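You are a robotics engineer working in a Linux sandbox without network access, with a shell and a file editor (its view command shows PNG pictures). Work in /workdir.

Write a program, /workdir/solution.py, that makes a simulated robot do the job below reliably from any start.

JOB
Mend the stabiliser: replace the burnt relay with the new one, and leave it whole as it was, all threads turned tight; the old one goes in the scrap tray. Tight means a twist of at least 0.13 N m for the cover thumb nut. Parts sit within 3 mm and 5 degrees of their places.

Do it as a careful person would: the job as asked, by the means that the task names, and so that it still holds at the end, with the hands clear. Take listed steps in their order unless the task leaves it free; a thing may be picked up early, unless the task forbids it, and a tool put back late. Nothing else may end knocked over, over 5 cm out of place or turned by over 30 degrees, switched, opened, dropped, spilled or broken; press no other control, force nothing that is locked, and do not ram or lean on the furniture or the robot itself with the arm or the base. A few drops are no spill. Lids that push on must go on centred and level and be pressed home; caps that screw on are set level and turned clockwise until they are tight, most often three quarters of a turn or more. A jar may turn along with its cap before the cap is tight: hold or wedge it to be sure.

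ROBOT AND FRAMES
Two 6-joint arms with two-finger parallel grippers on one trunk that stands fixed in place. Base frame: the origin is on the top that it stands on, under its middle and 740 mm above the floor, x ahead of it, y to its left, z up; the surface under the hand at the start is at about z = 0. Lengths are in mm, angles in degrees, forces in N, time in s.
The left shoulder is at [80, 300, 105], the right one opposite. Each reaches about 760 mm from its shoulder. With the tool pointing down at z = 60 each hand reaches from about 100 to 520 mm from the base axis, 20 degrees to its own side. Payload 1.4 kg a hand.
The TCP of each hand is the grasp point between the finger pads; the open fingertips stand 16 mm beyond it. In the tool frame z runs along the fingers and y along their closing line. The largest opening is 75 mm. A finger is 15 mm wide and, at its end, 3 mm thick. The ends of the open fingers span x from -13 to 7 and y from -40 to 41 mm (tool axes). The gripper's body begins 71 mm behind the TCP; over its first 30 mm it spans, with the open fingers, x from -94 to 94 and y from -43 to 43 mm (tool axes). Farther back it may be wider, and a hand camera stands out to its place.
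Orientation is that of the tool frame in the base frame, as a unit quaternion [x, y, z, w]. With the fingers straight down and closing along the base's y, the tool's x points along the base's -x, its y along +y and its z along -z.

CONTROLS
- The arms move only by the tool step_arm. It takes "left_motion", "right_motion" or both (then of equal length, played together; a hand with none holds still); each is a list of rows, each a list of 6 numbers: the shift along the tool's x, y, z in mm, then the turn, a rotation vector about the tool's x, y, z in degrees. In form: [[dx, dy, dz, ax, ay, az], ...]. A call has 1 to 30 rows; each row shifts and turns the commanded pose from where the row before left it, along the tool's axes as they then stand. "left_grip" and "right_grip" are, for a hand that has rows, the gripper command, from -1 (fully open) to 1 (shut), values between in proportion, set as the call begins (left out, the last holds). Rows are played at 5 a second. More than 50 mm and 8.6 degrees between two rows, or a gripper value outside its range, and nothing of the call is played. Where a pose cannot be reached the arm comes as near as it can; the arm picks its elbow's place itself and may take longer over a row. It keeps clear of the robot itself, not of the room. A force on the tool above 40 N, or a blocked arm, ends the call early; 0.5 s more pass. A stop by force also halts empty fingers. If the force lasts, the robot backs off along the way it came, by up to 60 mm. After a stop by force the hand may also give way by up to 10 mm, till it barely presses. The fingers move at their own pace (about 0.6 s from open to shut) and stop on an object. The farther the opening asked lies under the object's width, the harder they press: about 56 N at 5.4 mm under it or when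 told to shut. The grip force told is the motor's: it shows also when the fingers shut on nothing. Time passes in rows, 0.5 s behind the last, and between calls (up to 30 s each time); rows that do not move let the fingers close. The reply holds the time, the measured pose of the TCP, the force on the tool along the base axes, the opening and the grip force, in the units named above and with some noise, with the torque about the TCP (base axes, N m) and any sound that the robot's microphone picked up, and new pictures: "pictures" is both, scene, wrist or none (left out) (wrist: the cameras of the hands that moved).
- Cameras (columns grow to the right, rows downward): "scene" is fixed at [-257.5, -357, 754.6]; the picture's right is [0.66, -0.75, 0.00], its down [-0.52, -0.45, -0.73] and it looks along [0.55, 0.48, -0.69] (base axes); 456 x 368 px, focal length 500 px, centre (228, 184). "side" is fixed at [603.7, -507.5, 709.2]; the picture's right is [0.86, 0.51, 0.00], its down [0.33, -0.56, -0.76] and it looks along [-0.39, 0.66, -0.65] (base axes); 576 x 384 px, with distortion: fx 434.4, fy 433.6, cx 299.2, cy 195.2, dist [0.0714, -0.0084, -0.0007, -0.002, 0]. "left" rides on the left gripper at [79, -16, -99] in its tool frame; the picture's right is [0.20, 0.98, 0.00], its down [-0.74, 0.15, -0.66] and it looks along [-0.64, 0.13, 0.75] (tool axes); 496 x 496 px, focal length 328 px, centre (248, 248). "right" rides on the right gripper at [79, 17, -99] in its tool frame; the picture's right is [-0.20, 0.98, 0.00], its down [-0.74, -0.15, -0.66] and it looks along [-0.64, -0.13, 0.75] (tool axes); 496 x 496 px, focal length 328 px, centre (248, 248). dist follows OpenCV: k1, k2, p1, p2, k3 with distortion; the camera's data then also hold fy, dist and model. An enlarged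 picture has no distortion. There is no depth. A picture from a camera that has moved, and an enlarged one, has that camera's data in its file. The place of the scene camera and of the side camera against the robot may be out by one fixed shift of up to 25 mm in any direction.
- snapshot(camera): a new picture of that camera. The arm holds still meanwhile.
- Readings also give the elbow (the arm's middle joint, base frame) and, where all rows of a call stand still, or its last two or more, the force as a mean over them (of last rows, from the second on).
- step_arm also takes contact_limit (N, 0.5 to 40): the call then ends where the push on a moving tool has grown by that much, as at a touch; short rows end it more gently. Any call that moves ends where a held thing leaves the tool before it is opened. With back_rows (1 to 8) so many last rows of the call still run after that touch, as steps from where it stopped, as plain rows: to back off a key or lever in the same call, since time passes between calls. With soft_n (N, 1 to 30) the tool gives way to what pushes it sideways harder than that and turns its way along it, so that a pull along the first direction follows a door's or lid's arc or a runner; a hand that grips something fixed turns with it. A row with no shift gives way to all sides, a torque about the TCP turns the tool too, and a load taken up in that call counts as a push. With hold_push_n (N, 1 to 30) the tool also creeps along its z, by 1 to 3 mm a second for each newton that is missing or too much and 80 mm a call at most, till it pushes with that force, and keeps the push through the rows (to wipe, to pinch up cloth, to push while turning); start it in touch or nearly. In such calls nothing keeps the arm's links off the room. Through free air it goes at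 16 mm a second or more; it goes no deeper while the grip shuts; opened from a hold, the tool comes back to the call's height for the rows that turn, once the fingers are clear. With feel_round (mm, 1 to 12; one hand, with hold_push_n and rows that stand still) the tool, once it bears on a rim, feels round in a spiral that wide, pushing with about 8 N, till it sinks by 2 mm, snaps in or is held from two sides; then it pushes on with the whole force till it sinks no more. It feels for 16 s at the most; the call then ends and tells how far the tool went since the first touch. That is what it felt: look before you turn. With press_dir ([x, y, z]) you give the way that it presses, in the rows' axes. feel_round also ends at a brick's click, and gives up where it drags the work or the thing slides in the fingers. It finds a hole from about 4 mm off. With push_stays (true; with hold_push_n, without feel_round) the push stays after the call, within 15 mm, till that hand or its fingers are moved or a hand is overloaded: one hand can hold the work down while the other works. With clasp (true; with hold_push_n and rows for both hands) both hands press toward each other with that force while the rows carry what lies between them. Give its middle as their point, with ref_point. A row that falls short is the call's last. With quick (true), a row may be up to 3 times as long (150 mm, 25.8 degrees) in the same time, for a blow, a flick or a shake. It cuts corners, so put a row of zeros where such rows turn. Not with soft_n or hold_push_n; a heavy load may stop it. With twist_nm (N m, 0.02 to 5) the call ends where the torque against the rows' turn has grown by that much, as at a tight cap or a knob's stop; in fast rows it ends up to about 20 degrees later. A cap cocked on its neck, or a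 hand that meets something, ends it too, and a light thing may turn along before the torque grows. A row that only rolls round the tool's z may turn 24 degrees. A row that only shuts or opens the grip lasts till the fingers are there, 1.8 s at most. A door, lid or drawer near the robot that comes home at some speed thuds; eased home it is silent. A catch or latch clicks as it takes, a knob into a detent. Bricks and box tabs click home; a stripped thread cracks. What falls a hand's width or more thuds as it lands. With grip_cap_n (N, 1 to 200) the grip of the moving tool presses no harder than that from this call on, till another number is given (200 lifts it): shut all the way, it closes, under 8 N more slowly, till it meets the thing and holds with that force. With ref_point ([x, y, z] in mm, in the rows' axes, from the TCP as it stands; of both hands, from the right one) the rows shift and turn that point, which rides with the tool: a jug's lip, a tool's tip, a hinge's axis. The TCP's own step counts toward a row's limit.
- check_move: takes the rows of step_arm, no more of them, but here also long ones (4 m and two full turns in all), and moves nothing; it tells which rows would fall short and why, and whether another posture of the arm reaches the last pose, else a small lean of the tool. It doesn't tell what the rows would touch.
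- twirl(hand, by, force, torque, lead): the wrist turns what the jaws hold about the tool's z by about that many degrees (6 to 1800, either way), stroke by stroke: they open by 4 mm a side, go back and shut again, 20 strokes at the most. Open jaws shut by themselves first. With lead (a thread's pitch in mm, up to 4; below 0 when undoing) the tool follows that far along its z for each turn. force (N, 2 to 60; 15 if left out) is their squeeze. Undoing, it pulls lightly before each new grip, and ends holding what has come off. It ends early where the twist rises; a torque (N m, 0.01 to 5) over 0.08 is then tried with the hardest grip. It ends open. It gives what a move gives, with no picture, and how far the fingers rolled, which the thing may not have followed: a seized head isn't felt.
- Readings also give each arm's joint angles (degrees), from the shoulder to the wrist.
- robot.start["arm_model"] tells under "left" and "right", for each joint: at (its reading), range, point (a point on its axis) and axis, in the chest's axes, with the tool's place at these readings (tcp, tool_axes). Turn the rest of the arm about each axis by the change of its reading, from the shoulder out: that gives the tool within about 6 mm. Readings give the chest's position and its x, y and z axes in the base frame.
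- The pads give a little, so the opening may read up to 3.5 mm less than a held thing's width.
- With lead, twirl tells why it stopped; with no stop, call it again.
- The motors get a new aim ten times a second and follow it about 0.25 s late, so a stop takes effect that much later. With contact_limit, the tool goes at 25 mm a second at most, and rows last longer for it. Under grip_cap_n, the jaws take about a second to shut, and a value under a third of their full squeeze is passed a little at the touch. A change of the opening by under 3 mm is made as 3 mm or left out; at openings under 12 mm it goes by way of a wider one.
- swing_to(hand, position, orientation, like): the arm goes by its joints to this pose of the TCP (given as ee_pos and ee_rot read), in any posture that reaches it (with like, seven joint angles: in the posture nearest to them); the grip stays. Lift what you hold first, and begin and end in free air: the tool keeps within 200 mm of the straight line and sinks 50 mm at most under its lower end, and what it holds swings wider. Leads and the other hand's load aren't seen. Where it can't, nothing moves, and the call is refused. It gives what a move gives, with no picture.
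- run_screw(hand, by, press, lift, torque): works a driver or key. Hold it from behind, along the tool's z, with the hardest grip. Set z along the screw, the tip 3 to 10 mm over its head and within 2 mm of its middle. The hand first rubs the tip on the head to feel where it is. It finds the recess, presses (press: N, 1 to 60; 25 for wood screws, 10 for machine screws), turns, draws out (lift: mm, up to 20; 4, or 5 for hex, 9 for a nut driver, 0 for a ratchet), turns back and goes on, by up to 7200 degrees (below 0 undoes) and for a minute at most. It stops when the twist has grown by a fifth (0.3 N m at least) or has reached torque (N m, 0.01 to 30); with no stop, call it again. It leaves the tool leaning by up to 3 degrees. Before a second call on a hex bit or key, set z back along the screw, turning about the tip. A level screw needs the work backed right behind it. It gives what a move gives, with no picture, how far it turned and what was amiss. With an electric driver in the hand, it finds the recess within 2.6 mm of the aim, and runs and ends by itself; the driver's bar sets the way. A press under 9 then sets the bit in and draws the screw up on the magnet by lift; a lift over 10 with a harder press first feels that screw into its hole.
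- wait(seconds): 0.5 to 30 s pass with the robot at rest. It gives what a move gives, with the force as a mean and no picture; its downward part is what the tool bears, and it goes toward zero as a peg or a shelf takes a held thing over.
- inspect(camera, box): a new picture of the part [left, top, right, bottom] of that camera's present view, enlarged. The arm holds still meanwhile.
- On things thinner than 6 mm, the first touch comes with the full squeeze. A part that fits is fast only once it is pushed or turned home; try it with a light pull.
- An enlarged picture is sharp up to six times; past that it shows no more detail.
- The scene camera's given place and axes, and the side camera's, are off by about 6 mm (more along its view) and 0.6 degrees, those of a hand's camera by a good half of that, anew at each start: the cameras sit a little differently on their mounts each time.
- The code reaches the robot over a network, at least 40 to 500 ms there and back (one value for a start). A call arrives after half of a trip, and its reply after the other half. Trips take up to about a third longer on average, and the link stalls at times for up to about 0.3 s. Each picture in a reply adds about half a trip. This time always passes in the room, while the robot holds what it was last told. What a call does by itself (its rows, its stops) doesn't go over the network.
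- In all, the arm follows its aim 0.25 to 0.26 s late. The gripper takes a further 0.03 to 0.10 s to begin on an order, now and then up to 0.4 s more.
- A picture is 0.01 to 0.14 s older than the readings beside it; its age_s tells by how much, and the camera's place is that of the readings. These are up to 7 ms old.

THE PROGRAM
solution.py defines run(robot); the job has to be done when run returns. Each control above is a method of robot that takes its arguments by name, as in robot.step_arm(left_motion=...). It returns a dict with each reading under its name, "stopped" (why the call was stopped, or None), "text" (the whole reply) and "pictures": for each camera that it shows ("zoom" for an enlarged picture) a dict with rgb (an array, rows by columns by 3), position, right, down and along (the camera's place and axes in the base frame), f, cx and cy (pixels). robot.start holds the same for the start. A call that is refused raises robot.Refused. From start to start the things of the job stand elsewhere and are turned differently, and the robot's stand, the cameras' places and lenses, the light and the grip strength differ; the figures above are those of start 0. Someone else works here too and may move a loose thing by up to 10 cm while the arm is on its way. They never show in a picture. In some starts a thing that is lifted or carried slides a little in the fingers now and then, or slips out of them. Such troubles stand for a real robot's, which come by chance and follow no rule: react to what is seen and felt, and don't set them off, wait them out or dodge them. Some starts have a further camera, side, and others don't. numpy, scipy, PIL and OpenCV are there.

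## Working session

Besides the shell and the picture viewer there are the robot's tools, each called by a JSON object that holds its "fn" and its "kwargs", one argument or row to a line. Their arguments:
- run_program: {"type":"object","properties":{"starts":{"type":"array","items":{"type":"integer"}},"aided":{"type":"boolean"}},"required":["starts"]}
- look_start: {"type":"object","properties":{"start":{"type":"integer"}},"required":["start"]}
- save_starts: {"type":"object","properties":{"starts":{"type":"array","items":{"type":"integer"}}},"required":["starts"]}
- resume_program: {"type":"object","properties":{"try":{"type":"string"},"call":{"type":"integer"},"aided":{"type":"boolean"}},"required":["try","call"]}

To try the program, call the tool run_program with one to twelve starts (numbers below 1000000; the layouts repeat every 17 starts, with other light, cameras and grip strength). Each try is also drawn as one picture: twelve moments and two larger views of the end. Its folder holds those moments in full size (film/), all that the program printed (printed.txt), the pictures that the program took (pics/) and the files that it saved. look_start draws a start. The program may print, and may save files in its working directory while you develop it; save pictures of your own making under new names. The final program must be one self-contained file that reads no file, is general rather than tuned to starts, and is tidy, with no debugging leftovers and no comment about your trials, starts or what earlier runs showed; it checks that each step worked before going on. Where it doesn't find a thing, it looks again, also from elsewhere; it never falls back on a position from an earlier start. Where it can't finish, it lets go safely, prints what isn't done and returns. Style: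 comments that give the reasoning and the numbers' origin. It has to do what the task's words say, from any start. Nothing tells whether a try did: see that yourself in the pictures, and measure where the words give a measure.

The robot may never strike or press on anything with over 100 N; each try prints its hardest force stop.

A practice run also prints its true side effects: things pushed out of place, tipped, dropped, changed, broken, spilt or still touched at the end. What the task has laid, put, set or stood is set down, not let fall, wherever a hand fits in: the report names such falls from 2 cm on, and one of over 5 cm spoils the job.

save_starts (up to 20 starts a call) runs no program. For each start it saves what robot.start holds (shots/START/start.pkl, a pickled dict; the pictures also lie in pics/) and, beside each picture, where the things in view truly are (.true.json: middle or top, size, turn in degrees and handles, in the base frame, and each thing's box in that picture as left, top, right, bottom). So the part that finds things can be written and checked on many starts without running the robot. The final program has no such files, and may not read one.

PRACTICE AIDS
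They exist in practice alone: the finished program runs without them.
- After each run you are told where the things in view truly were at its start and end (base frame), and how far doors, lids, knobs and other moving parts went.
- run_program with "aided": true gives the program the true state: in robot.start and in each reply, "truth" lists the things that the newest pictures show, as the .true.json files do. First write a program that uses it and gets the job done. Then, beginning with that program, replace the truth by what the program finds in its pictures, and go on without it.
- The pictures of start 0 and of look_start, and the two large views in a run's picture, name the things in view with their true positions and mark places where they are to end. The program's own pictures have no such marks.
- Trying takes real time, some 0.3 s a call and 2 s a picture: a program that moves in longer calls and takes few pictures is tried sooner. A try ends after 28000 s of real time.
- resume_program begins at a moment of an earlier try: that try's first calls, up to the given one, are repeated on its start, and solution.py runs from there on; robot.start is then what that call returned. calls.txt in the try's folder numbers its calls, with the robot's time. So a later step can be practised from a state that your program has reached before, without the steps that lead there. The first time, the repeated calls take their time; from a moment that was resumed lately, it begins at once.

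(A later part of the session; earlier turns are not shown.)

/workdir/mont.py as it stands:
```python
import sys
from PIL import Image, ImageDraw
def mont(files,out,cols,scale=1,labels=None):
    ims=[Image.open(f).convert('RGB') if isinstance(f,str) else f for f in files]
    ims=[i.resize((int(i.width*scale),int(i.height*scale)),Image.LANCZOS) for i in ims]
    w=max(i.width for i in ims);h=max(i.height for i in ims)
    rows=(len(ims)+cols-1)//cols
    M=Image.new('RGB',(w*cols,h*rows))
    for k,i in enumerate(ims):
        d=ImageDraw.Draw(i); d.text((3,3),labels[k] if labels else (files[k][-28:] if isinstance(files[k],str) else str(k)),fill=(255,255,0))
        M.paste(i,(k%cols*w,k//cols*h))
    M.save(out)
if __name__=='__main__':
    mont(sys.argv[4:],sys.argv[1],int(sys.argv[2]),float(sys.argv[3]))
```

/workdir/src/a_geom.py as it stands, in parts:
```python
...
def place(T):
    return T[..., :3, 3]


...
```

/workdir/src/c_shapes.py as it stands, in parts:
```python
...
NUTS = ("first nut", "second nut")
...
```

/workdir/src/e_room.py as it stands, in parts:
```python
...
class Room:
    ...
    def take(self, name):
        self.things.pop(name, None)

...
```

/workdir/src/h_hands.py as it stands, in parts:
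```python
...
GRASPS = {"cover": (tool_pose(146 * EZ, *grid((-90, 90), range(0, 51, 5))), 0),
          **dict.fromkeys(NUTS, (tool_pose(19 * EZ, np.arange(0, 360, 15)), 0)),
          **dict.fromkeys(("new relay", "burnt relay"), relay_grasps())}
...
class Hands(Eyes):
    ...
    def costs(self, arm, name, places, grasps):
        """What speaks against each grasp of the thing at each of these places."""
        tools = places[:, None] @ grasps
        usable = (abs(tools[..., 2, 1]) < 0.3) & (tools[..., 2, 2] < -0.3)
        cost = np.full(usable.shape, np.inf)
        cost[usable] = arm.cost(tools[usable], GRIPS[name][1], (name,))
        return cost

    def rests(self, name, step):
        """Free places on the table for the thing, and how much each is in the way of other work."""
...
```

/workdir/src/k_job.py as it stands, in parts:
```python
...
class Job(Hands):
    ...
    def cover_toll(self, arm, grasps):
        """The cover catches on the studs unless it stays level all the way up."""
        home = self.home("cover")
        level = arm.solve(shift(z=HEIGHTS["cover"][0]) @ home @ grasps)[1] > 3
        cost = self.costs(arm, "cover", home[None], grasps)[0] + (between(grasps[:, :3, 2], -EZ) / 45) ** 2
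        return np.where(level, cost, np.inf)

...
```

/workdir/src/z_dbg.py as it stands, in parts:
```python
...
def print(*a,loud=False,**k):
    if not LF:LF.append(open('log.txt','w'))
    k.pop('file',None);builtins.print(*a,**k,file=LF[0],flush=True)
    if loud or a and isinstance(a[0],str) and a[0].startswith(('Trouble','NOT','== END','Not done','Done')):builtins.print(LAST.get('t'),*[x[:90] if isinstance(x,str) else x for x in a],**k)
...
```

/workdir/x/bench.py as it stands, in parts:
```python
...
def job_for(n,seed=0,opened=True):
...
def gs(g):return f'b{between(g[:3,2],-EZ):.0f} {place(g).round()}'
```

```bash
cd /workdir; cat src/b_vision.py; cat dev.py; cat x/bench.py; cat ed.py
```

```text
# ------------------------------------------------------- pictures and edges

class View:
    """A picture with its pinhole camera; T takes camera axes to the base frame."""

    def __init__(self, picture):
        self.rgb = cv2.GaussianBlur(picture["rgb"].astype(np.float32), (0, 0), 0.6)
        self.h, self.w = self.rgb.shape[:2]
        self.f = picture["f"]
        # The given centre counts from the picture's corner, numpy from the first pixel's middle.
        self.c = np.array([picture["cx"], picture["cy"]]) - 0.5
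        if picture.get("dist") is not None:
            K = np.array([[self.f, 0, self.c[0]], [0, picture.get("fy", self.f), self.c[1]], [0, 0, 1]])
            square = K.copy()
            square[1, 1] = self.f
            self.rgb = cv2.undistort(self.rgb, K, np.array(picture["dist"], float), None, square)
        axes = np.array([picture["right"], picture["down"], picture["along"]], float).T
        self.T = pose(picture["position"], Rotation.from_matrix(axes).as_matrix())
        self.hidden = np.zeros((self.h, self.w), np.uint8)

    def pixel(self, Xc):
        return Xc[..., :2] / np.maximum(Xc[..., 2:], 1e-3) * self.f + self.c

    def project(self, X):
        return self.pixel(carry(inv(self.T), X))

    def ray(self, uv):
        d = (np.asarray(uv, float) - self.c) / self.f
        return np.concatenate([d, np.ones(d.shape[:-1] + (1,))], -1) @ self.T[:3, :3].T

    def on_level(self, uv, z):
        d = self.ray(uv)
        return self.T[:3, 3] + d * ((z - self.T[2, 3]) / np.minimum(d[..., 2:], -1e-6))

    def shows(self, uv, margin=2):
        u, v = uv[..., 0], uv[..., 1]
        ok = (u > margin) & (v > margin) & (u < self.w - 1 - margin) & (v < self.h - 1 - margin)
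        return ok & (self.hidden[np.clip(v, 0, self.h - 1).astype(int), np.clip(u, 0, self.w - 1).astype(int)] == 0)

    def hide(self, X):
        """Marks what lies within the outline of the points X, or within a third of a degree of it."""
        outline = cv2.convexHull(np.int32(np.clip(self.project(X), -5000, 5000)))
        cv2.fillConvexPoly(self.hidden, outline, 1)
        cv2.polylines(self.hidden, [outline], True, 1, 2 * int(self.f / 164) + 1)

    def colour(self, uv):
        uv = np.asarray(uv, np.float32)
        flat = uv.reshape(-1, uv.shape[-2], 2) if uv.ndim > 2 else uv.reshape(-1, 1, 2)
        out = cv2.remap(self.rgb, flat[..., 0], flat[..., 1], cv2.INTER_LINEAR, borderMode=cv2.BORDER_REPLICATE)
        return out.reshape(uv.shape[:-1] + (3,))


# What an edge's inner side has more of than its outer side, as weights on the logarithms of red,
# green and blue. Ratios of colours don't change with the light's strength or the camera's cast.
ANY = (0.0, 0.0, 0.0)
BLUE = (-0.9, 0.0, 0.9)
YELLOW = (0.7, 0.2, -0.9)
RED = (1.2, -1.2, 0.0)
DARK = (-0.4, -0.4, -0.4)
LIGHT = (0.4, 0.4, 0.4)
WHITE = (-0.3, 0.0, 1.0)


def edge(points, tangents, inward, cue=ANY, weight=1.0):
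    """Edge samples as rows: place, direction, a way to the inner side, colour cue, weight."""
    n = len(points)
    columns = [points, unit(tangents), unit(inward), cue]
    return np.c_[tuple(np.broadcast_to(c, (n, 3)) for c in columns) + (np.full(n, weight),)]


def line(a, b, inward=EZ, cue=ANY, weight=1.0, step=4.0):
    a, b = np.asarray(a, float), np.asarray(b, float)
    n = max(2, int(norm(b - a) / step))
    return edge(a + np.outer((np.arange(n) + 0.5) / n, b - a), b - a, inward, cue, weight)


def frame(low, high, z, cue, step):
    """A level rectangle."""
    points = vector(*np.array([low, (high[0], low[1]), high, (low[0], high[1])]).T, z)
    return np.vstack([line(a, b, np.cross(EZ, b - a), cue, 1, step) for a, b in zip(points, np.roll(points, -1, 0))])


def ring(centre, radius, cue=ANY, weight=1.0, n=24):
    """A level circle."""
    out = bearing(np.arange(n) * 360 / n)
    return edge(centre + radius * out, np.cross(EZ, out), -out, cue, weight)


def rod(eye, centre, radius, low, high, cue=ANY, weight=1.0, step=3.0):
    """The two outlines of an upright cylinder."""
    gap = np.r_[eye[:2] - centre[:2], 0]
    angle = np.degrees(np.arccos(min(1.0, radius / max(norm(gap), 1e-6))))
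    sides = [bearing(heading(gap) + s * angle) for s in (-1, 1)]
    foot = np.r_[centre[:2], 0]
    return np.vstack([line(foot + radius * s + low * EZ, foot + radius * s + high * EZ, -s, cue, weight, step)
                      for s in sides])


def block(eye, low, high, cue=ANY, weight=1.0, crease=0.5, step=4.0, skip=()):
    """The edges of a box that show from eye: outlines with the cue, creases with none.
    skip names faces, as (axis, 0 or 1), whose edges are left out."""
    corner = np.array([low, high], float)
    faces = [(a, s) for a in range(3) for s in (0, 1)]
    seen = {(a, s): (eye[a] - corner[s, a]) * (2 * s - 1) > 0 for a, s in faces}
    rows = [np.zeros((0, 13))]
    for f in faces:
        for g in faces:
            if f[0] < g[0] and (seen[f] or seen[g]) and f not in skip and g not in skip:
                ends = corner.copy()
                ends[:, f[0]], ends[:, g[0]] = corner[f[1], f[0]], corner[g[1], g[0]]
                inward = np.eye(3)[f[0]] * (1 - 2 * f[1]) + np.eye(3)[g[0]] * (1 - 2 * g[1])
                if seen[f] != seen[g]:
                    rows.append(line(*ends, inward, cue, weight, step))
                elif crease:
                    rows.append(line(*ends, inward, ANY, weight * crease, step))
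    return np.vstack(rows)


def drum(centre, radius, low, high):
    """Points around both ends of an upright cylinder."""
    angle, z = grid(np.arange(0, 360, 10), (low, high))
    return centre + radius * bearing(angle) + vector(z=z)


def outline(eye, points, cue=ANY, weight=1.0, step=4.0):
    """The outline, as seen from eye, of the convex body that has these corners."""
    middle = points.mean(0)
    flat = (points - eye) @ np.linalg.svd((middle - eye)[None])[2].T
    loop = points[cv2.convexHull(np.float32(1000 * flat[:, 1:] / flat[:, :1]), returnPoints=False).ravel()]
    sides = np.roll(loop, -1, 0) - loop
    run = np.r_[0, np.cumsum(norm(sides, axis=1))]
    at = np.arange(step / 2, run[-1], step)
    k = np.searchsorted(run, at) - 1
    samples = loop[k] + unit(sides[k]) * (at - run[k])[:, None]
    return edge(samples, sides[k], middle - samples, cue, weight)


def blocked(points, eye, boxes):
    """Which of the points have one of the boxes (low, high) in their line of sight."""
    d = eye - points[:, None]
    d = np.where(abs(d) < 1e-9, 1e-9, d)
    low, high = np.array(boxes, float).transpose(1, 0, 2)
    a, b = (low + 0.2 - points[:, None]) / d, (high - 0.2 - points[:, None]) / d
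    enter, leave = np.minimum(a, b).max(2), np.maximum(a, b).min(2)
    return ((enter < leave) & (leave > 0) & (enter < 1)).any(1)


def unhidden(edges, eye, *boxes):
    return edges[~blocked(edges[:, :3], eye, boxes)]


def apart(edges, eye, *boxes):
    """The samples that have none of the boxes before them or behind them."""
    edges = unhidden(edges, eye, *boxes)
    return unhidden(edges, 2 * edges[:, None, :3] - eye, *boxes)


def edge_profiles(view, T, edges, reach):
    """For an object at T in camera axes: how much each sample's surroundings look like its edge,
    up to reach pixels to either side, and how the sample moves with a screw of the object."""
    X = carry(T, edges[:, :3])
    uv = view.pixel(X)
    along = view.pixel(X + 0.01 * edges[:, 3:6] @ T[:3, :3].T) - uv
    keep = (X[:, 2] > 20) & view.shows(uv) & (norm(along, axis=1) * X[:, 2] > 0.002 * view.f)
    edges, X, uv, along = edges[keep], X[keep], uv[keep], unit(along[keep])
    if not len(edges):
        return None
    normal = along[:, ::-1] * [1, -1]
    inward = view.pixel(X + 0.01 * edges[:, 6:9] @ T[:3, :3].T) - uv
    normal *= np.where((normal * inward).sum(1) < 0, -1, 1)[:, None]
    at = uv[:, None] + np.arange(-reach - 1, reach + 2)[None, :, None] * normal[:, None]
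    strip = sum(view.colour(at + k * along[:, None]) for k in (-1.5, 0, 1.5)) / 3
    slope = (strip[:, 2:] - strip[:, :-2]) / 2
    # Adding 12 grey levels keeps the grain of dark parts from counting as contrast.
    contrast = slope / (ndimage.uniform_filter1d(strip, 7, axis=1)[:, 1:-1] + 12)
    cue = edges[:, None, 9:12]
    score = np.where(cue.any(2), (contrast * cue).sum(2), np.sqrt((contrast ** 2).mean(2)))
    score = np.maximum(score, 0) * view.shows(at[:, 1:-1], 1)
    g = np.c_[normal, -(normal * X[:, :2]).sum(1) / X[:, 2]] * (view.f / X[:, 2:]) @ T[:3, :3]
    J = np.c_[g, np.cross(edges[:, :3], g) * np.pi / 180]
    return score, norm(slope, axis=2), J, edges[:, 12], uv, normal


def edge_offsets(score, steep, gate):
    """The best edge near each sample: its offset in pixels and how far it can be trusted."""
    n, width = score.shape
    rows, offsets = np.arange(n), np.arange(width) - width // 2
    strength = score / (score + 0.05)
    peak = np.zeros_like(score, bool)
    peak[:, 2:-2] = (score[:, 2:-2] >= score[:, 1:-3]) & (score[:, 2:-2] > score[:, 3:-1])
    merit = peak * strength * np.exp(-0.5 * (offsets / gate) ** 2)
    k = np.clip(merit.argmax(1), 2, width - 3)
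    trust = np.where((merit.max(1) > 0) & (score[rows, k] > 0.012), strength[rows, k], 0.0)
    # The place comes from the plain slope, which doesn't lean to the darker side as contrast does.
    k = k - 1 + np.stack([steep[rows, k + i] for i in (-1, 0, 1)], 1).argmax(1)
    a, b, c = (steep[rows, k + i] for i in (-1, 0, 1))
    return offsets[k] + np.clip(0.5 * (a - c) / np.minimum(a - 2 * b + c, -1e-6), -0.7, 0.7), trust


class Fit:
    """An object's pose T, the number of its edge samples that are in sight, the share of them that
    were found (quality), and the covariance of a screw applied in the object's own axes."""

    def __init__(self, T, count=0, quality=0.0, cov=None):
        self.T, self.count, self.quality, self.cov = T, count, quality, cov
        # A few samples may well lie on other things' edges by chance.
        self.merit = quality * min(1.0, count / 40) ** 0.5


def fit_edges(views, shape, T, spread, search=True):
    """Moves the pose T until the edges shape(eye) lie on edges in the views.
    spread holds the pose's uncertainty: six standard deviations, or their covariance."""
    spread = np.asarray(spread, float)
    cov = np.diag(spread ** 2) if spread.ndim == 1 else spread
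    root = np.linalg.cholesky(cov + 1e-8 * np.eye(6))
    start = T

    def gather(reach):
        parts = []
        for view in views:
            local = inv(view.T) @ T
            parts.append(edge_profiles(view, local, shape(inv(local)[:3, 3]), reach))
        parts = [p for p in parts if p is not None]
        return [np.concatenate(c) for c in zip(*parts)] if parts else None

    found = gather(6)
    if found is None:
        return Fit(T)
    if search:
        # The offsets are nearly linear in the screw, so thousands of poses can be scored by
        # looking up profiles taken once. The profiles get sharper as the swarm contracts.
        rng = np.random.default_rng(0)
        reach = int(np.clip(3 * np.median(norm(found[2] @ root, axis=1)) + 6, 8, 110))
        score, _, J, weight = gather(reach)[:4]
        strength, A, rows = score / (score + 0.05), J @ root, np.arange(len(J))[:, None]
        swarm = rng.normal(size=(3000, 6)) * 1.2
        for blur in np.geomspace(max(reach / 9, 1.5), 1.0, 9):
            ramp = np.exp(-0.5 * (np.arange(-int(3 * blur), int(3 * blur) + 1) / blur) ** 2)
            near = np.exp(ndimage.grey_dilation(np.log(strength + 1e-3), structure=np.log(ramp)[None]))
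            near[:, [0, -1]] = 0.15
            index = np.clip(np.rint(A @ swarm.T) + reach, 0, 2 * reach).astype(int)
            merit = weight @ near[rows, index] / weight.sum() - 0.003 * (swarm ** 2).sum(1)
            elite = swarm[np.argsort(-merit)[:40]]
            jitter = np.linalg.cholesky(inv(A.T @ A / len(A) / (0.55 * blur) ** 2 + 4 * np.eye(6)))
            swarm = np.vstack([elite, np.repeat(elite, 30, 0) + rng.normal(size=(1200, 6)) @ jitter.T])
        T = T @ screw(root @ elite[0])
    for gate in (4.0, 3.0, 2.0, 1.5, 1.5):
        found = gather(10)
        if found is None:
            return Fit(T)
        score, steep, J, weight = found[:4]
        offset, trust = edge_offsets(score, steep, gate)
        prior, step = inv(root @ root.T), np.zeros(6)
        for _ in range(5):
            # Neighbouring samples err alike, so each counts as if it were good to 1 pixel only.
            w = weight * trust / (1 + ((offset - J @ step) / (0.4 * gate)) ** 2) ** 2
            H = J.T @ (w[:, None] * J) + prior
            step = np.linalg.solve(H, J.T @ (w * offset) - prior @ unscrew(inv(start) @ T))
        T = T @ screw(step)
    good = (trust > 0) & (abs(offset - J @ step) < 1.2)
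    return Fit(T, len(good), weight[good].sum() / weight.sum(), inv(H))

import glob,pickle,sys
from PIL import Image
from mont import mont
exec(''.join(open(f).read() for f in sorted(glob.glob('/workdir/src/[a-y]_*.py'))))
np.set_printoptions(precision=2,suppress=True,linewidth=170)
def show(view,items,sc=1,gamma=.7):
    im=(255*(np.clip(view.rgb,0,255)/255.)**gamma).astype(np.uint8)
    im[(view.hidden>0)&(cv2.erode(view.hidden,np.ones((3,3)))==0)]=(255,0,255)
    if sc!=1: im=cv2.resize(im,None,fx=sc,fy=sc,interpolation=cv2.INTER_CUBIC)
    for shape,T in items:
        loc=inv(view.T)@T
        f=edge_profiles(view,loc,shape(inv(loc)[:3,3]),8)
        if f is None: continue
        off,tr=edge_offsets(f[0],f[1],1.5)
        for uv,o,t in zip(f[4],off,tr):
            col=(0,255,0) if t>0 and abs(o)<1.2 else (255,0,0)
            cv2.circle(im,tuple(int(x) for x in ((uv+.5)*sc-.5)*16),14,col,-1,cv2.LINE_AA,4)
    return Image.fromarray(im)
def load(r): return pickle.load(open(glob.glob(f'/workdir/runs/{r}*/log.pkl')[0],'rb'))
def keepmask(view,T,edges):
    X = carry(T, edges[:, :3]);uv = view.pixel(X)
    along = view.pixel(X + 0.01 * edges[:, 3:6] @ T[:3, :3].T) - uv
    return (X[:, 2] > 20) & view.shows(uv) & (np.linalg.norm(along, axis=1) * X[:, 2] > 0.002 * view.f)
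def refine(groups,D,sig,gates=(3,3,2,2,1.5,1.5,1.2,1.2),verbose=True):
    """groups: dicts(views=[(view,shape(eye,D))],T,cov,[T0]); D: dict of params; sig: dict of prior sigmas"""
    names=list(sig);D=dict(D);D0=dict(D);n=len(names)
    for g in groups: g.setdefault('T0',g['T'].copy())
    for gate in gates:
        S=np.diag([1/sig[k]**2 for k in names]);b=S@np.array([D0[k]-D[k] for k in names]);back=[];rs=[]
        for g in groups:
            Js,Ks,os,ws=[],[],[],[]
            for v,shape in g['views']:
                loc=inv(v.T)@g['T'];eye=inv(loc)[:3,3];E=shape(eye,D)
                f=edge_profiles(v,loc,E,int(max(10,3*gate)))
                if f is None: continue
                keep=keepmask(v,loc,E);off,tr=edge_offsets(f[0],f[1],gate);K=np.zeros((len(off),n))
                for i,k in enumerate(names):
                    for h in(.01,-.01):
                        E2=shape(eye,{**D,k:D[k]+h})
                        if E2.shape==E.shape:
                            d=((v.pixel(carry(loc,E2[keep,:3]))-f[4])*f[5]).sum(1)/h
                            if abs(d).max()<200:K[:,i]=d;break
                Js.append(f[2]);Ks.append(K);os.append(off);ws.append(f[3]*tr/(1+(off/(.5*gate))**2)**2)
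            if not Js: back.append(None);continue
            J,K,o,w=map(np.concatenate,(Js,Ks,os,ws));rs.append((w@o**2,w.sum()))
            P=np.linalg.inv(g['cov']);H=J.T@(w[:,None]*J)+P;C=J.T@(w[:,None]*K);r=J.T@(w*o)-P@unscrew(inv(g['T0'])@g['T'])
            Hi=np.linalg.inv(H);S+=K.T@(w[:,None]*K)-C.T@Hi@C;b+=K.T@(w*o)-C.T@Hi@r;back.append((Hi,C,r))
        d=np.linalg.solve(S,b)
        for k,x in zip(names,d):D[k]+=x
        for g,bk in zip(groups,back):
            if bk:g['T']=g['T']@screw(bk[0]@(bk[2]-bk[1]@d));g['post']=bk[0]
    rs=np.array(rs).sum(0);sd=np.sqrt(np.diag(np.linalg.inv(S)))
    if verbose:print('rms',round(np.sqrt(rs[0]/rs[1]),3),' '.join(f'{k}={D[k]:.2f}({s:.2f})' for k,s in zip(names,sd)))
    return D
def load(r):
    L=pickle.load(open(glob.glob(f'/workdir/runs/{r}*/log.pkl')[0],'rb'))
    for i,l in enumerate(L):
        if l['jpg'] is None:l['jpg']=L[i-1]['jpg']
    return L
def asview(l):
    v=View.__new__(View);v.rgb=cv2.imdecode(l['jpg'],1).astype(np.float32);v.h,v.w=v.rgb.shape[:2];v.f=l['f'];v.c=l['c'];v.T=l['T'].copy();v.tool=l['tool']
    v.hidden=np.unpackbits(l['hidden'])[:v.h*v.w].reshape(v.h,v.w).copy();return v
def shows(r,idx=None,cols=4,sc=.9,out='v/a.png'):
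    L=load(r);ims=[];lab=[]
    for i in (idx or range(len(L))):
        l=L[i];ims.append(show(asview(l),[(lambda e:l['edges'].astype(float),l['fit'])] if 'fit' in l else []));lab.append(f"{i} {l['tag'][-50:]} {l.get('quality',0):.2f}")
    mont(ims,out,cols,sc,lab)
if __name__=='__main__' and len(sys.argv)>2: shows(sys.argv[1],[int(x) for x in sys.argv[2:]],min(4,len(sys.argv)-2),.8 if len(sys.argv)>5 else 1)
from dev import *
import pickle,json,time
def job_for(n,seed=0,opened=True):
    S=pickle.load(open(f'shots/{n}/start.pkl','rb'))
    class R: start=S
    j=Job(R);r=np.random.default_rng(seed);t={}
    for f in glob.glob(f'shots/{n}/pics/*.true.json'):
        for x in json.load(open(f))['things']:t[x['name']]=x
    P=lambda k,dy=90:shift(*t[k]['centre'][:2])@spin(z=t[k]['yaw']+dy)
    j.put('chassis',P('voltage stabiliser'))
    j.put('tray',P('scrap tray'));j.put('holder',P('relay holder') if 'relay holder' in t else j.room['chassis']@shift(-30,200))
    j.put_leaflet(P('leaflet')@shift(-94)@LEAFLET_LEAN,6)
    REL={0:(359,175,20),1:(7,127,-131),2:(22,-100,-1),3:(355,173,133),4:(314,220,80),5:(327,178,161),6:(44,100,-78),7:(229,220,128),8:(329,-51,-89),9:(303,280,1),10:(263,338,153),11:(109,83,164),12:(104,117,0),13:(284,257,-14),14:(321,210,156),15:(131,231,-5),16:(94,168,178)}[n]
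    j.put('new relay',shift(*REL[:2])@spin(z=REL[2]-90)@stances('new relay')[0])
    j.surveyed=True
    for a in j.arms:
        if seed:a.set_errors(r.normal(size=11)*[0.5, 0.5, 0.5, 2, 1.5, 2.5, 1.2, 1.2, 1.2, 0.25, 0.4])
        a.q=a.solve(a.facing(a.base + 190 * bearing(a.mirror * 18) + 230 * EZ, 22))[0];a.read=a.forward(a.q)
    if opened:
        for k in('cover',*NUTS):j.fitted.discard(k);j.room.take(k)
        j.places['new relay']=SEAT
    return j,t
def gs(g):return f'b{between(g[:3,2],-EZ):.0f} {place(g).round()}'
def sub(f,a,b):
    f='/workdir/src/'+f;s=open(f).read(); assert s.count(a)==1,(f,s.count(a),a); open(f,'w').write(s.replace(a,b))
def between_(f,a,b,new):
    f='/workdir/src/'+f;s=open(f).read(); i=s.index(a);j=s.index(b,i); open(f,'w').write(s[:i]+new+s[j:])
```

```bash
cd /workdir; for s in 41 45 47; do echo "=== $s"; grep -v '^   \[' runs/039_start$s/log.txt | grep -v 'stroke\|lower' | cut -c1-200 | head -50; done
```

```text
=== 41
== 0 survey the table call 0 t 0 real 0
  found cover 9.2 [ 242.7 -122.2   83.8] 0 truth ([253.0, -90.0, 99.0], -90.0, 0)
  leaflet [ 499.9 -190.5    0. ] -78 truth ([522.0, -188.0, 133.0], -74.0, 0)
  S [252.9 -88.9   0.    0.    0.   -0.2] ([253.0, -90.0, 67.0], -90.0, 0) [-0.  -0.   0.4 -1.9 -0.   0.6  0.1  0.   0.5  0.  -0.2] [ 0.2  0.   0.3  2.7  0.1 -0.7 -0.1 -0.   0.6 -0.4 -0.2] [-2.  -3.4 
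  leaflet [ 518.8 -188.5    2.9] -74 truth ([522.0, -188.0, 133.0], -74.0, 0)
== 1 find the parts call 77 t 106.2 real 90
  found holder 106.2 [223.  110.4  10. ] 0 truth ([223.0, 110.0, 10.0], -90.0, 0)
  found tray 106.2 [ 240.7 -323.8    2. ] 0 truth ([238.0, -320.0, 13.0], -90.0, 0)
  found new relay 106.2 [224.2 229.3  17.5] 128 truth ([229.0, 220.0, 18.0], 128.0, 90)
== 2 undo the first nut call 97 t 125.6 real 121
  set down [350. 100.   0.] 0
== 3 undo the second nut call 172 t 242.2 real 253
  set down [ 400. -500.    0.] 0
== 4 take the cover off call 240 t 353.6 real 371
  move cover right b35 [  0.   0. 146.] None
Trouble: there is no place for the cover.
Trouble: there is no place for the cover.
Trouble: there is no place for the cover.
Trouble: there is no place for the cover.
NOT DONE take the cover off
Traceback (most recent call last):
  File "solution.py", line 1936, in attempt
    self.recover(trouble)
    ~~~~~~~~~~~~^^^^^^^^^
  File "solution.py", line 1925, in recover
    self.retreat()
    ~~~~~~~~~~~~^^
  File "solution.py", line 1628, in retreat
    self.put_aside(arm)
    ~~~~~~~~~~~~~~^^^^^
  File "solution.py", line 1550, in put_aside
    raise Stuck(f"there is no place for the {name}")
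<run_path>.Stuck: there is no place for the cover

=== 45
== 0 survey the table call 0 t 0 real 0
  found cover 9.3 [264.2 -78.9  83.8] 0 truth ([253.0, -90.0, 99.0], -90.0, 0)
  leaflet [585.5 -46.2   0. ] -84 truth ([580.0, -45.0, 133.0], -87.0, 0)
  S [253.7 -89.6   0.    0.    0.    0. ] ([253.0, -90.0, 67.0], -90.0, 0) [ 0.4  0.2 -0.2  0.4  1.4  1.8 -0.1  0.8  2.2  0.  -0.6] [ 0.2  0.2  0.4 -0.1  1.1  1.2  0.1 -0.8  0.4 -0.1 -0.2] [3.1 1.4 4.
  leaflet [579.  -45.8   2.6] -87 truth ([580.0, -45.0, 133.0], -87.0, 0)
== 1 find the parts call 76 t 111.4 real 94
  found holder 111.4 [221.2 109.1  10. ] 0 truth ([223.0, 110.0, 10.0], -90.0, 0)
  found tray 111.4 [ 240.4 -321.5    2. ] 0 truth ([238.0, -320.0, 13.0], -90.0, 0)
  found new relay 111.4 [99.1 86.3 17.5] 165 truth ([109.0, 83.0, 18.0], 164.0, 90)
== 2 undo the first nut call 96 t 132.1 real 121
  set down [ 400. -300.    0.] 0
== 3 undo the second nut call 170 t 253.8 real 258
  set down [ 450. -400.    0.] 0
== 4 take the cover off call 237 t 364.7 real 376
  move cover right b35 [  0.   0. 146.] None
Trouble: there is no place for the cover.
Trouble: there is no place for the cover.
Trouble: there is no place for the cover.
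Trouble: there is no place for the cover.
NOT DONE take the cover off
Traceback (most recent call last):
  File "solution.py", line 1936, in attempt
    self.recover(trouble)
    ~~~~~~~~~~~~^^^^^^^^^
  File "solution.py", line 1925, in recover
    self.retreat()
    ~~~~~~~~~~~~^^
  File "solution.py", line 1628, in retreat
    self.put_aside(arm)
    ~~~~~~~~~~~~~~^^^^^
  File "solution.py", line 1550, in put_aside
    raise Stuck(f"there is no place for the {name}")
<run_path>.Stuck: there is no place for the cover

=== 47
== 0 survey the table call 0 t 0 real 0
  found cover 9.7 [193.9  82.3  83.8] 0 truth ([203.0, 60.0, 99.0], -90.0, 0)
  leaflet [460. 182.  -0.] -90 truth ([451.0, 164.0, 133.0], -91.0, 0)
  S [203.   60.6   0.    0.    0.    0.2] ([203.0, 60.0, 67.0], -90.0, 0) [-0.2 -0.2 -0.3  1.7 -1.7  1.3 -0.   0.4  1.5  0.1  0.3] [-0.2  0.5  0.1 -4.2 -0.6  2.   0.  -0.4  0.4 -0.2 -0.4] [ 0.6  4.9 -
  leaflet [448.8 167.    1.3] -90 truth ([451.0, 164.0, 133.0], -91.0, 0)
== 1 find the parts call 74 t 121.3 real 98
  found holder 121.3 [173.6 264.   10. ] 0 truth ([173.0, 260.0, 10.0], -90.0, 0)
  found tray 121.3 [ 187.9 -168.1    2. ] 0 truth ([188.0, -170.0, 13.0], -90.0, 0)
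  found new relay 121.3 [292.2 257.2  17.5] -14 truth ([284.0, 257.0, 18.0], -14.0, 90)
== 2 undo the first nut call 92 t 143.4 real 128
  set down [250. 400.   0.] 0
== 3 undo the second nut call 159 t 270.5 real 263
  set down [450. 500.   0.] 0
== 4 take the cover off call 229 t 404.1 real 396
  move cover left b30 [  0.   0. 146.] None
Trouble: there is no place for the cover.
Trouble: there is no place for the cover.
Trouble: there is no place for the cover.
Trouble: there is no place for the cover.
NOT DONE take the cover off
Traceback (most recent call last):
  File "solution.py", line 1936, in attempt
    self.recover(trouble)
    ~~~~~~~~~~~~^^^^^^^^^
  File "solution.py", line 1925, in recover
    self.retreat()
    ~~~~~~~~~~~~^^
  File "solution.py", line 1628, in retreat
    self.put_aside(arm)
    ~~~~~~~~~~~~~~^^^^^
  File "solution.py", line 1550, in put_aside
    raise Stuck(f"there is no place for the {name}")
<run_path>.Stuck: there is no place for the cover
```

```bash
cd /workdir; cat > x/b4.py <<'EOF'
exec(open('x/bench.py').read())
import time
for n in (7,11,13,1,8,0):
    j,t=job_for(n,1,False)
    j.fitted-=set(NUTS)
    for k in NUTS:j.room.take(k)
    G=GRASPS['cover'][0]
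    tolls=[j.cover_toll(a,G) for a in j.arms]
    j.fitted.discard('cover');j.room.take('cover')
    print('layout',n)
    for a,tl in zip(j.arms,tolls):
        for g in np.where(np.isfinite(tl))[0]:
            t0=time.time()
            pl,c=j.rests('cover',25)
            c=c+j.costs(a,'cover',pl,G[g][None])[:,0]
            ok=np.isfinite(c)
            P=np.unique(place(pl[ok])[:,:2].round(),axis=0)
            print(' ',a.side,g,gs(G[g]),round(tl[g],2),'spots',len(P),'of',len(pl)//18, (P.min(0),P.max(0)) if len(P) else '',round(c.min(),2),round(time.time()-t0,1))
EOF
python3 -c "exec(open('x/b4.py').read())"
```

```text
layout 7
  left 8 b40 [  0.   0. 146.] 1.0 spots 87 of 87 (array([200., 150.]), array([450., 500.])) 0.12 0.1
  left 9 b45 [  0.   0. 146.] 1.19 spots 87 of 87 (array([200., 150.]), array([450., 500.])) 0.11 0.1
  left 10 b50 [  0.   0. 146.] 1.41 spots 87 of 87 (array([200., 150.]), array([450., 500.])) 0.12 0.1
  right 19 b40 [  0.   0. 146.] 1.04 spots 2 of 87 (array([400., 150.]), array([400., 175.])) 4.17 0.0
  right 20 b45 [  0.   0. 146.] 1.23 spots 4 of 87 (array([400., 150.]), array([425., 200.])) 3.6 0.0
  right 21 b50 [  0.   0. 146.] 1.45 spots 8 of 87 (array([400., 150.]), array([450., 225.])) 2.94 0.0
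layout 11
  left 8 b40 [  0.   0. 146.] 1.0 spots 90 of 103 (array([200., 250.]), array([450., 500.])) 0.12 0.1
  left 9 b45 [  0.   0. 146.] 1.19 spots 90 of 103 (array([200., 250.]), array([450., 500.])) 0.11 0.1
  left 10 b50 [  0.   0. 146.] 1.41 spots 90 of 103 (array([200., 250.]), array([450., 500.])) 0.12 0.1
  right 19 b40 [  0.   0. 146.] 1.04 spots 13 of 103 (array([ 375., -500.]), array([ 450., -400.])) 1.85 0.0
  right 20 b45 [  0.   0. 146.] 1.23 spots 14 of 103 (array([ 275., -500.]), array([450., 275.])) 1.85 0.0
  right 21 b50 [  0.   0. 146.] 1.45 spots 19 of 103 (array([ 250., -500.]), array([450., 300.])) 1.86 0.0
layout 13
  left 7 b35 [  0.   0. 146.] 0.85 spots 7 of 96 (array([200., 450.]), array([275., 500.])) 3.39 0.0
  left 8 b40 [  0.   0. 146.] 1.02 spots 8 of 96 (array([ 200., -200.]), array([375., 500.])) 3.4 0.0
  left 9 b45 [  0.   0. 146.] 1.21 spots 10 of 96 (array([ 200., -225.]), array([400., 500.])) 3.4 0.0
  left 10 b50 [  0.   0. 146.] 1.44 spots 14 of 96 (array([ 200., -250.]), array([450., 500.])) 3.4 0.0
  right 18 b35 [  0.   0. 146.] 0.83 spots 89 of 96 (array([ 200., -500.]), array([ 450., -200.])) 0.13 0.1
  right 19 b40 [  0.   0. 146.] 0.99 spots 89 of 96 (array([ 200., -500.]), array([ 450., -200.])) 0.12 0.1
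  right 20 b45 [  0.   0. 146.] 1.18 spots 89 of 96 (array([ 200., -500.]), array([ 450., -200.])) 0.11 0.1
  right 21 b50 [  0.   0. 146.] 1.41 spots 89 of 96 (array([ 200., -500.]), array([ 450., -200.])) 0.12 0.1
layout 1
  left 7 b35 [  0.   0. 146.] 0.85 spots 64 of 114 (array([200., 300.]), array([450., 500.])) 0.13 0.1
  left 8 b40 [  0.   0. 146.] 1.02 spots 64 of 114 (array([200., 300.]), array([450., 500.])) 0.12 0.1
  left 9 b45 [  0.   0. 146.] 1.21 spots 64 of 114 (array([200., 300.]), array([450., 500.])) 0.11 0.1
  left 10 b50 [  0.   0. 146.] 1.44 spots 64 of 114 (array([200., 300.]), array([450., 500.])) 0.12 0.1
  right 18 b35 [  0.   0. 146.] 0.83 spots 50 of 114 (array([ 200., -500.]), array([ 450., -375.])) 0.13 0.1
  right 19 b40 [  0.   0. 146.] 0.99 spots 50 of 114 (array([ 200., -500.]), array([ 450., -375.])) 0.13 0.1
  right 20 b45 [  0.   0. 146.] 1.18 spots 50 of 114 (array([ 200., -500.]), array([ 450., -375.])) 0.13 0.1
  right 21 b50 [  0.   0. 146.] 1.41 spots 50 of 114 (array([ 200., -500.]), array([ 450., -375.])) 0.15 0.1
layout 8
  left 6 b30 [  0.   0. 146.] 0.7 spots 50 of 114 (array([200., 350.]), array([450., 500.])) 0.2 0.1
  left 7 b35 [  0.   0. 146.] 0.83 spots 50 of 114 (array([200., 350.]), array([450., 500.])) 0.18 0.1
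  left 8 b40 [  0.   0. 146.] 1.0 spots 50 of 114 (array([200., 350.]), array([450., 500.])) 0.19 0.1
  left 9 b45 [  0.   0. 146.] 1.19 spots 50 of 114 (array([200., 350.]), array([450., 500.])) 0.19 0.1
  left 10 b50 [  0.   0. 146.] 1.43 spots 50 of 114 (array([200., 350.]), array([450., 500.])) 0.2 0.1
  right 17 b30 [  0.   0. 146.] 0.7 spots 64 of 114 (array([ 200., -500.]), array([ 450., -275.])) 0.15 0.1
  right 18 b35 [  0.   0. 146.] 0.83 spots 64 of 114 (array([ 200., -500.]), array([ 450., -275.])) 0.13 0.1
  right 19 b40 [  0.   0. 146.] 0.99 spots 64 of 114 (array([ 200., -500.]), array([ 450., -275.])) 0.12 0.1
  right 20 b45 [  0.   0. 146.] 1.19 spots 64 of 114 (array([ 200., -500.]), array([ 450., -275.])) 0.11 0.1
  right 21 b50 [  0.   0. 146.] 1.42 spots 64 of 114 (array([ 200., -500.]), array([ 450., -275.])) 0.12 0.1
layout 0
  left 7 b35 [  0.   0. 146.] 0.84 spots 50 of 104 (array([200., 350.]), array([450., 500.])) 0.13 0.1
  left 8 b40 [  0.   0. 146.] 1.01 spots 50 of 104 (array([200., 350.]), array([450., 500.])) 0.14 0.1
  left 9 b45 [  0.   0. 146.] 1.2 spots 50 of 104 (array([200., 350.]), array([450., 500.])) 0.14 0.1
  left 10 b50 [  0.   0. 146.] 1.43 spots 50 of 104 (array([200., 350.]), array([450., 500.])) 0.15 0.1
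  right 18 b35 [  0.   0. 146.] 0.84 spots 54 of 104 (array([ 200., -500.]), array([ 450., -275.])) 0.13 0.1
  right 19 b40 [  0.   0. 146.] 1.0 spots 54 of 104 (array([ 200., -500.]), array([ 450., -275.])) 0.12 0.1
  right 20 b45 [  0.   0. 146.] 1.19 spots 54 of 104 (array([ 200., -500.]), array([ 450., -275.])) 0.11 0.1
  right 21 b50 [  0.   0. 146.] 1.42 spots 54 of 104 (array([ 200., -500.]), array([ 450., -275.])) 0.12 0.1
```

```bash
cd /workdir; for s in 35 43 46 50; do echo "=== $s"; grep -v '^   \[' runs/039_start$s/log.txt | grep -v 'stroke\|lower\|bear\|File\|\^\^\|^    ' | cut -c1-170 | head -60; done; grep -h tight runs/039_start*/log.txt | grep -v '=='
```

```text
=== 35
== 0 survey the table call 0 t 0 real 0
  found cover 8.3 [228.7  57.2  83.8] 1 truth ([203.0, 60.0, 99.0], -90.0, 0)
  leaflet [473.5 -51.8   0. ] -96 truth ([470.0, -48.0, 133.0], -104.0, 0)
  S [202.8  61.    0.    0.    0.    0.1] ([203.0, 60.0, 67.0], -90.0, 0) [-0.8  0.3  0.4  3.  -3.2  1.6  0.4  0.3  1.2  0.3 -0.6] [ 0.  -0.2  0.1 -0.3  0.7  1.6 -0.4 -0.
  leaflet [468.8 -47.4   0.1] -104 truth ([470.0, -48.0, 133.0], -104.0, 0)
== 1 find the parts call 77 t 109.6 real 90
  found holder 109.6 [172.8 260.   10. ] 0 truth ([173.0, 260.0, 10.0], -90.0, 0)
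  found tray 109.6 [ 187.6 -166.8    2. ] 0 truth ([188.0, -170.0, 13.0], -90.0, 0)
  found new relay 109.6 [ -1.  119.6  17.5] -131 truth ([7.0, 127.0, 18.0], -131.0, 90)
== 2 undo the first nut call 100 t 133.0 real 116
  set down [350. 250.   0.] 0
== 3 undo the second nut call 166 t 245.2 real 239
  set down [ 450. -400.    0.] 0
== 4 take the cover off call 239 t 370.9 real 372
  move cover left b30 [  0.   0. 146.] None
  set down [450.  500.  -45.6] 0
== 5 look inside call 275 t 414.2 real 408
   key 0.54   key -0.00   key 0.02   key 0.07 -> burnt relay 0 ([191.0, 14.0, 81.0], -90.0, 0)
== 6 pull the burnt relay call 284 t 423.4 real 416
  pull right b20 [-1.7  0.  33.7] [  5.8  14.  111.4] 55.0 24
== 7 put it in the scrap tray call 328 t 486.5 real 486
Trouble: the right arm would meet the robot's body.
Trouble: there is no place for the burnt relay.
Trouble: there is no place for the burnt relay.
Trouble: there is no place for the burnt relay.
NOT DONE put it in the scrap tray
Traceback (most recent call last):
<run_path>.Stuck: there is no place for the burnt relay

=== 43
== 0 survey the table call 0 t 0 real 0
  found cover 11.0 [255.4  -1.9  83.8] -1 truth ([253.0, 10.0, 99.0], -90.0, 0)
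  leaflet [599.5 -37.8   0. ] -96 truth ([601.0, -28.0, 133.0], -97.0, 0)
  S [253.8  10.1   0.    0.    0.   -0.1] ([253.0, 10.0, 67.0], -90.0, 0) [-0.5 -0.1  0.2 -1.6 -0.8  3.5  0.2  0.4  0.6  0.  -0.3] [-0.   0.2 -0.3  2.6  0.5  2.5 -0.2 -0.
  leaflet [602.4 -28.4  -2.2] -97 truth ([601.0, -28.0, 133.0], -97.0, 0)
== 1 find the parts call 77 t 130.2 real 102
  found holder 130.2 [225.1 208.7  10. ] 0 truth ([223.0, 210.0, 10.0], -90.0, 0)
  found tray 148.8 [ 237.1 -220.     2. ] 0 truth ([238.0, -220.0, 13.0], -90.0, 0)
  found new relay 148.8 [313.3 280.9  17.5] 1 truth ([303.0, 280.0, 18.0], 1.0, 90)
== 2 undo the first nut call 106 t 169.6 real 147
  set down [400. 150.   0.] 0
== 3 undo the second nut call 174 t 294.9 real 283
  set down [ 400. -300.    0.] 0
== 4 take the cover off call 247 t 426.6 real 417
  move cover right b30 [  0.   0. 146.] None
  set down [ 300.  -500.   -45.6] 0
== 5 look inside call 284 t 473.0 real 463
   key 0.64   key -0.01   key -0.05   key 0.02 -> burnt relay 1 ([241.0, -36.0, 81.0], -90.0, 0)
== 6 pull the burnt relay call 298 t 492.7 real 477
  pull right b0 [-0. -0. 34.] [-49.6 -41.2  54. ] 60.0 20
Trouble: the left arm found no free way.
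Trouble: there is no place for the burnt relay.
Trouble: there is no place for the burnt relay.
Trouble: there is no place for the burnt relay.
NOT DONE pull the burnt relay
Traceback (most recent call last):
<run_path>.Stuck: there is no place for the burnt relay

=== 46
== 0 survey the table call 0 t 0 real 0
  found cover 11.1 [242.9  12.1  83.8] 0 truth ([253.0, 10.0, 99.0], -90.0, 0)
  leaflet [567.4  57.   -0. ] -72 truth ([572.0, 52.0, 133.0], -71.0, 0)
  S [253.2  11.4   0.    0.    0.   -0.2] ([253.0, 10.0, 67.0], -90.0, 0) [ 0.2 -0.5  0.3 -0.5  0.1 -1.5  0.1  0.8  1.  -0.   0.2] [ 0.3 -0.6  0.4  1.6  1.2 -0.2 -0.1 -0.
  leaflet [570.2  51.1   1.4] -71 truth ([572.0, 52.0, 133.0], -71.0, 0)
== 1 find the parts call 77 t 128.7 real 107
  found holder 128.7 [223.3 212.7  10. ] 0 truth ([223.0, 210.0, 10.0], -90.0, 0)
  found tray 149.3 [ 227.1 -228.8    2. ] -90 truth ([238.0, -220.0, 13.0], -90.0, 0)
  found new relay 149.3 [113.2 119.1  17.5] 0 truth ([104.0, 117.0, 18.0], 0.0, 90)
== 2 undo the first nut call 109 t 171.8 real 151
  set down [400. 350.   0.] 0
== 3 undo the second nut call 176 t 299.1 real 288
  set down [ 400. -150.    0.] 0
== 4 take the cover off call 245 t 427.8 real 416
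  move cover right b30 [  0.   0. 146.] None
   ! 460.8 stopped in row 5 (right hand): the held thing left the tool; the commanded pose is now the measured one thud take_cover_off/put_aside/set_down/carry_over/go
Trouble: the cover slipped out of the fingers.
  found cover 467.6 [ 483.  -349.    38.2] -71 truth ([483.0, -348.0, 53.0], -161.0, 0)
== 5 look inside call 278 t 473.9 real 453
   key 0.58   key -0.01   key -0.05   key 0.02 -> burnt relay 1 ([241.0, -36.0, 81.0], -90.0, 0)
== 6 pull the burnt relay call 291 t 491.5 real 466
  pull right b20 [-0.  -1.7 33.7] [-44.9  13.7  54. ] 51.0 22
== 7 put it in the scrap tray call 336 t 569.5 real 559
  set down [ 236.5 -201.3   21.6] 60
== 8 plug the new relay in call 358 t 600.4 real 591
  move new relay left b100 [-0.  -4.9 28.1] [205.2 335.7  17.5]
  set down [205.2 335.7  17.5] 90
  move new relay left b60 [-0.  -4.3 31.5] [223.7 209.8  24. ]
   key 0.69   key 0.17   key 0.26   key 0.28 -> new relay -75 ([226.0, 209.0, 40.0], -165.0, 0)
  move new relay left b10 [-0.9  0.  33.9] None
   ! 748.5 stopped in row 7 (left hand): the held thing left the tool; the commanded pose is now the measured one  plug/insert/carry_over/go
Trouble: the new relay slipped out of the fingers.
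  found new relay 756.1 [190.2 314.9  24.2] 47 truth ([227.0, 209.0, 79.0], -165.0, 0)
Trouble: no hand can take the new relay to its place.
Trouble: no hand can take the new relay to its place.
Trouble: no hand can take the new relay to its place.
NOT DONE plug the new relay in
Traceback (most recent call last):
<run_path>.Stuck: no hand can take the new relay to its place

=== 50
== 0 survey the table call 0 t 0 real 0
  found cover 12.4 [258.9 -82.2  83.8] 0 truth ([253.0, -90.0, 99.0], -90.0, 0)
  leaflet [474. -42.  -0.] -90 truth ([470.0, -42.0, 133.0], -89.0, 0)
  S [253.5 -91.2   0.    0.    0.   -0.2] ([253.0, -90.0, 67.0], -90.0, 0) [-0.1 -0.2 -0.1  0.5 -0.6  0.7  0.2 -0.9  1.2 -0.   0.1] [ 0.3  0.2  0.2 -3.3  1.3 -0.4 -0.2  0
  leaflet [469.  -44.9   0.1] -90 truth ([470.0, -42.0, 133.0], -89.0, 0)
== 1 find the parts call 76 t 141.7 real 108
  found holder 141.7 [106.3 117.9  10. ] 3 truth ([107.0, 120.0, 10.0], -87.0, 0)
  found tray 141.7 [ 238.3 -322.4    2. ] 0 truth ([238.0, -320.0, 13.0], -90.0, 0)
  found new relay 186.7 [ 83.4 167.4  17.5] -179 truth ([94.0, 168.0, 18.0], 178.0, 90)
== 2 undo the first nut call 123 t 215.9 real 175
  set down [250. 100.   0.] 0
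== 3 undo the second nut call 195 t 356.4 real 322
  set down [ 400. -400.    0.] 0
== 4 take the cover off call 263 t 492.3 real 453
  move cover left b40 [  0.   0. 146.] None
  set down [450.  450.  -45.6] 0
== 5 look inside call 302 t 553.5 real 514
   key 0.76   key -0.02   key -0.03   key 0.04 -> burnt relay 0 ([241.0, -136.0, 81.0], -90.0, 0)
== 6 pull the burnt relay call 312 t 565.9 real 523
  pull right b0 [-0. -0. 34.] [-46.1 -59.6  54. ] 61.0 14
Trouble: the left arm would meet the robot's body.
Trouble: the left arm found no free way.
  pull right b30 [-2.5  0.  33.3] [  9.   23.1 111.4] 46.0 18
== 7 put it in the scrap tray call 391 t 716.7 real 676
  set down [ 242.1 -304.5   21.6] 60
== 8 plug the new relay in call 413 t 746.1 real 705
  move new relay left b90 [ -0. -22.  26.] [194.8 235.7  17.5]
Trouble: the left arm would meet the robot's body.
  move new relay left b90 [ -0. -22.  26.] [200.  234.8  17.5]
Trouble: the left arm would meet the robot's body.
  move new relay left b70 [ -0.  -20.7  33.5] [194.8 235.7  17.5]
Trouble: the left arm would meet the robot's body.
  move new relay left b110 [ -0.  -20.7  18.5] [200.  234.8  17.5]
Trouble: the left arm would meet the robot's body.
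NOT DONE plug the new relay in
Traceback (most recent call last):
<run_path>.Stuck: the left arm would meet the robot's body

  tight True 0.06 0.35 19.5 4
  tight True 0.07 0.37 19.5 4
  tight True 0.06 0.35 20.4 2
  tight True 0.07 0.41 19.4 3
  tight True 0.06 0.3 19.4 4
  tight True 0.06 0.29 19.4 35
  tight True 0.08 0.3 20.7 9
  tight True 0.07 0.35 19.6 3
  tight True 0.08 0.33 19.5 2
  tight True 0.07 0.4 19.5 3
```

```bash
cd /workdir; ls runs/039_start46 runs/039_start46/film; tail -42 runs/039_start46/log.txt | cut -c1-170 | head -24; cat runs/039_start46/*.txt | grep -i -A14 'truly' | cut -c1-400 | head -30
```

```text
runs/039_start46:
calls.txt
film
film.png
log.pkl
log.txt
pics
printed.txt
solution.py
states.pkl
steps.txt

runs/039_start46/film:
00_0s.png
01_27s.png
02_71s.png
03_108s.png
04_142s.png
05_190s.png
06_298s.png
07_413s.png
08_530s.png
09_621s.png
10_732s.png
11_797s.png
   [197] plug/fetch/stand_up/insert/confirm holder 0.87 62 [ 1.1  1.7 -0.8 -0.3  0.   0.3]
   [198] plug/fetch/stand_up/insert/check_hold new relay 0.79 92 [-0.2  0.1 -0.   0.1  0.1 -0.3]
   [199] plug/fetch/stand_up/insert/check_hold new relay 0.79 92 [-0.2  0.1 -0.   0.1  0.1 -0.3]
   [200] plug/fetch/stand_up/insert/confirm holder 0.9 83 [-0.5 -1.  -1.1 -0.4  0.1 -0.6]
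   lower plug/fetch/stand_up/insert (8.5, 12, 14) [ 0.3 -0.1 -0.1] [-0.4 -0.1  5.6] [-1.1 -0.2  0.5]
   lower plug/fetch/stand_up (-3, 4, 3) [ 0.   0.9 -0.1] [ 2.  -0.8  1.6] [-1.   0.1  4.6]
   [201] plug/fetch/examine/read_key/study/confirm new relay 0.69 180 [ 0.7  1.8  0.2 -0.2 -0.5  0.7]
   key 0.69   key 0.17   key 0.26   key 0.28 -> new relay -75 ([226.0, 209.0, 40.0], -165.0, 0)
  move new relay left b10 [-0.9  0.  33.9] None
   [202] plug/fetch/pick/confirm new relay 0.78 195 [-0.4 -1.3  0.1 -0.3  0.2 -0.9]
   lower plug/fetch/pick (1.5, 6) [0.1 0.  0. ] [-0.5 -0.3  0.1] [0.2 0.6 1.4]
   [203] plug/fetch/pick/confirm new relay 0.67 166 [-0.6  0.   1.  -0.   0.   0. ]
   ! 748.5 stopped in row 7 (left hand): the held thing left the tool; the commanded pose is now the measured one  plug/insert/carry_over/go
Trouble: the new relay slipped out of the fingers.
   [219] identify scene new relay [232. -40.  62.] 0.32 172
   [235] identify scene new relay [236.  36.  94.] 0.37 164
   [251] identify side new relay [196. 300.   0.] 0.91 169
  found new relay 756.1 [190.2 314.9  24.2] 47 truth ([227.0, 209.0, 79.0], -165.0, 0)
   [267] identify left new relay [190.2 314.9  -0. ] 0.83 86
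   [268] recover/study/confirm new relay 0.8 86 [ 0.  -0.  -0.6 -0.1 -0.2  0. ]
   [284] identify left new relay [189.  313.5  -0. ] 0.99 86
   [285] plug/examine/study/confirm new relay 0.8 86 [ 0.1 -0.  -0.7 -0.1 -0.3  0. ]
Trouble: no hand can take the new relay to its place.
   [301] identify left new relay [188.7 313.7  -0. ] 0.86 118
```

```bash
cd /workdir; python3 dev.py 039_start46 251 268 301; ls runs/039_start46/pics | tail -5
```

```text
529_zoom.png
534_zoom.json
534_zoom.png
535_zoom.json
535_zoom.png
```

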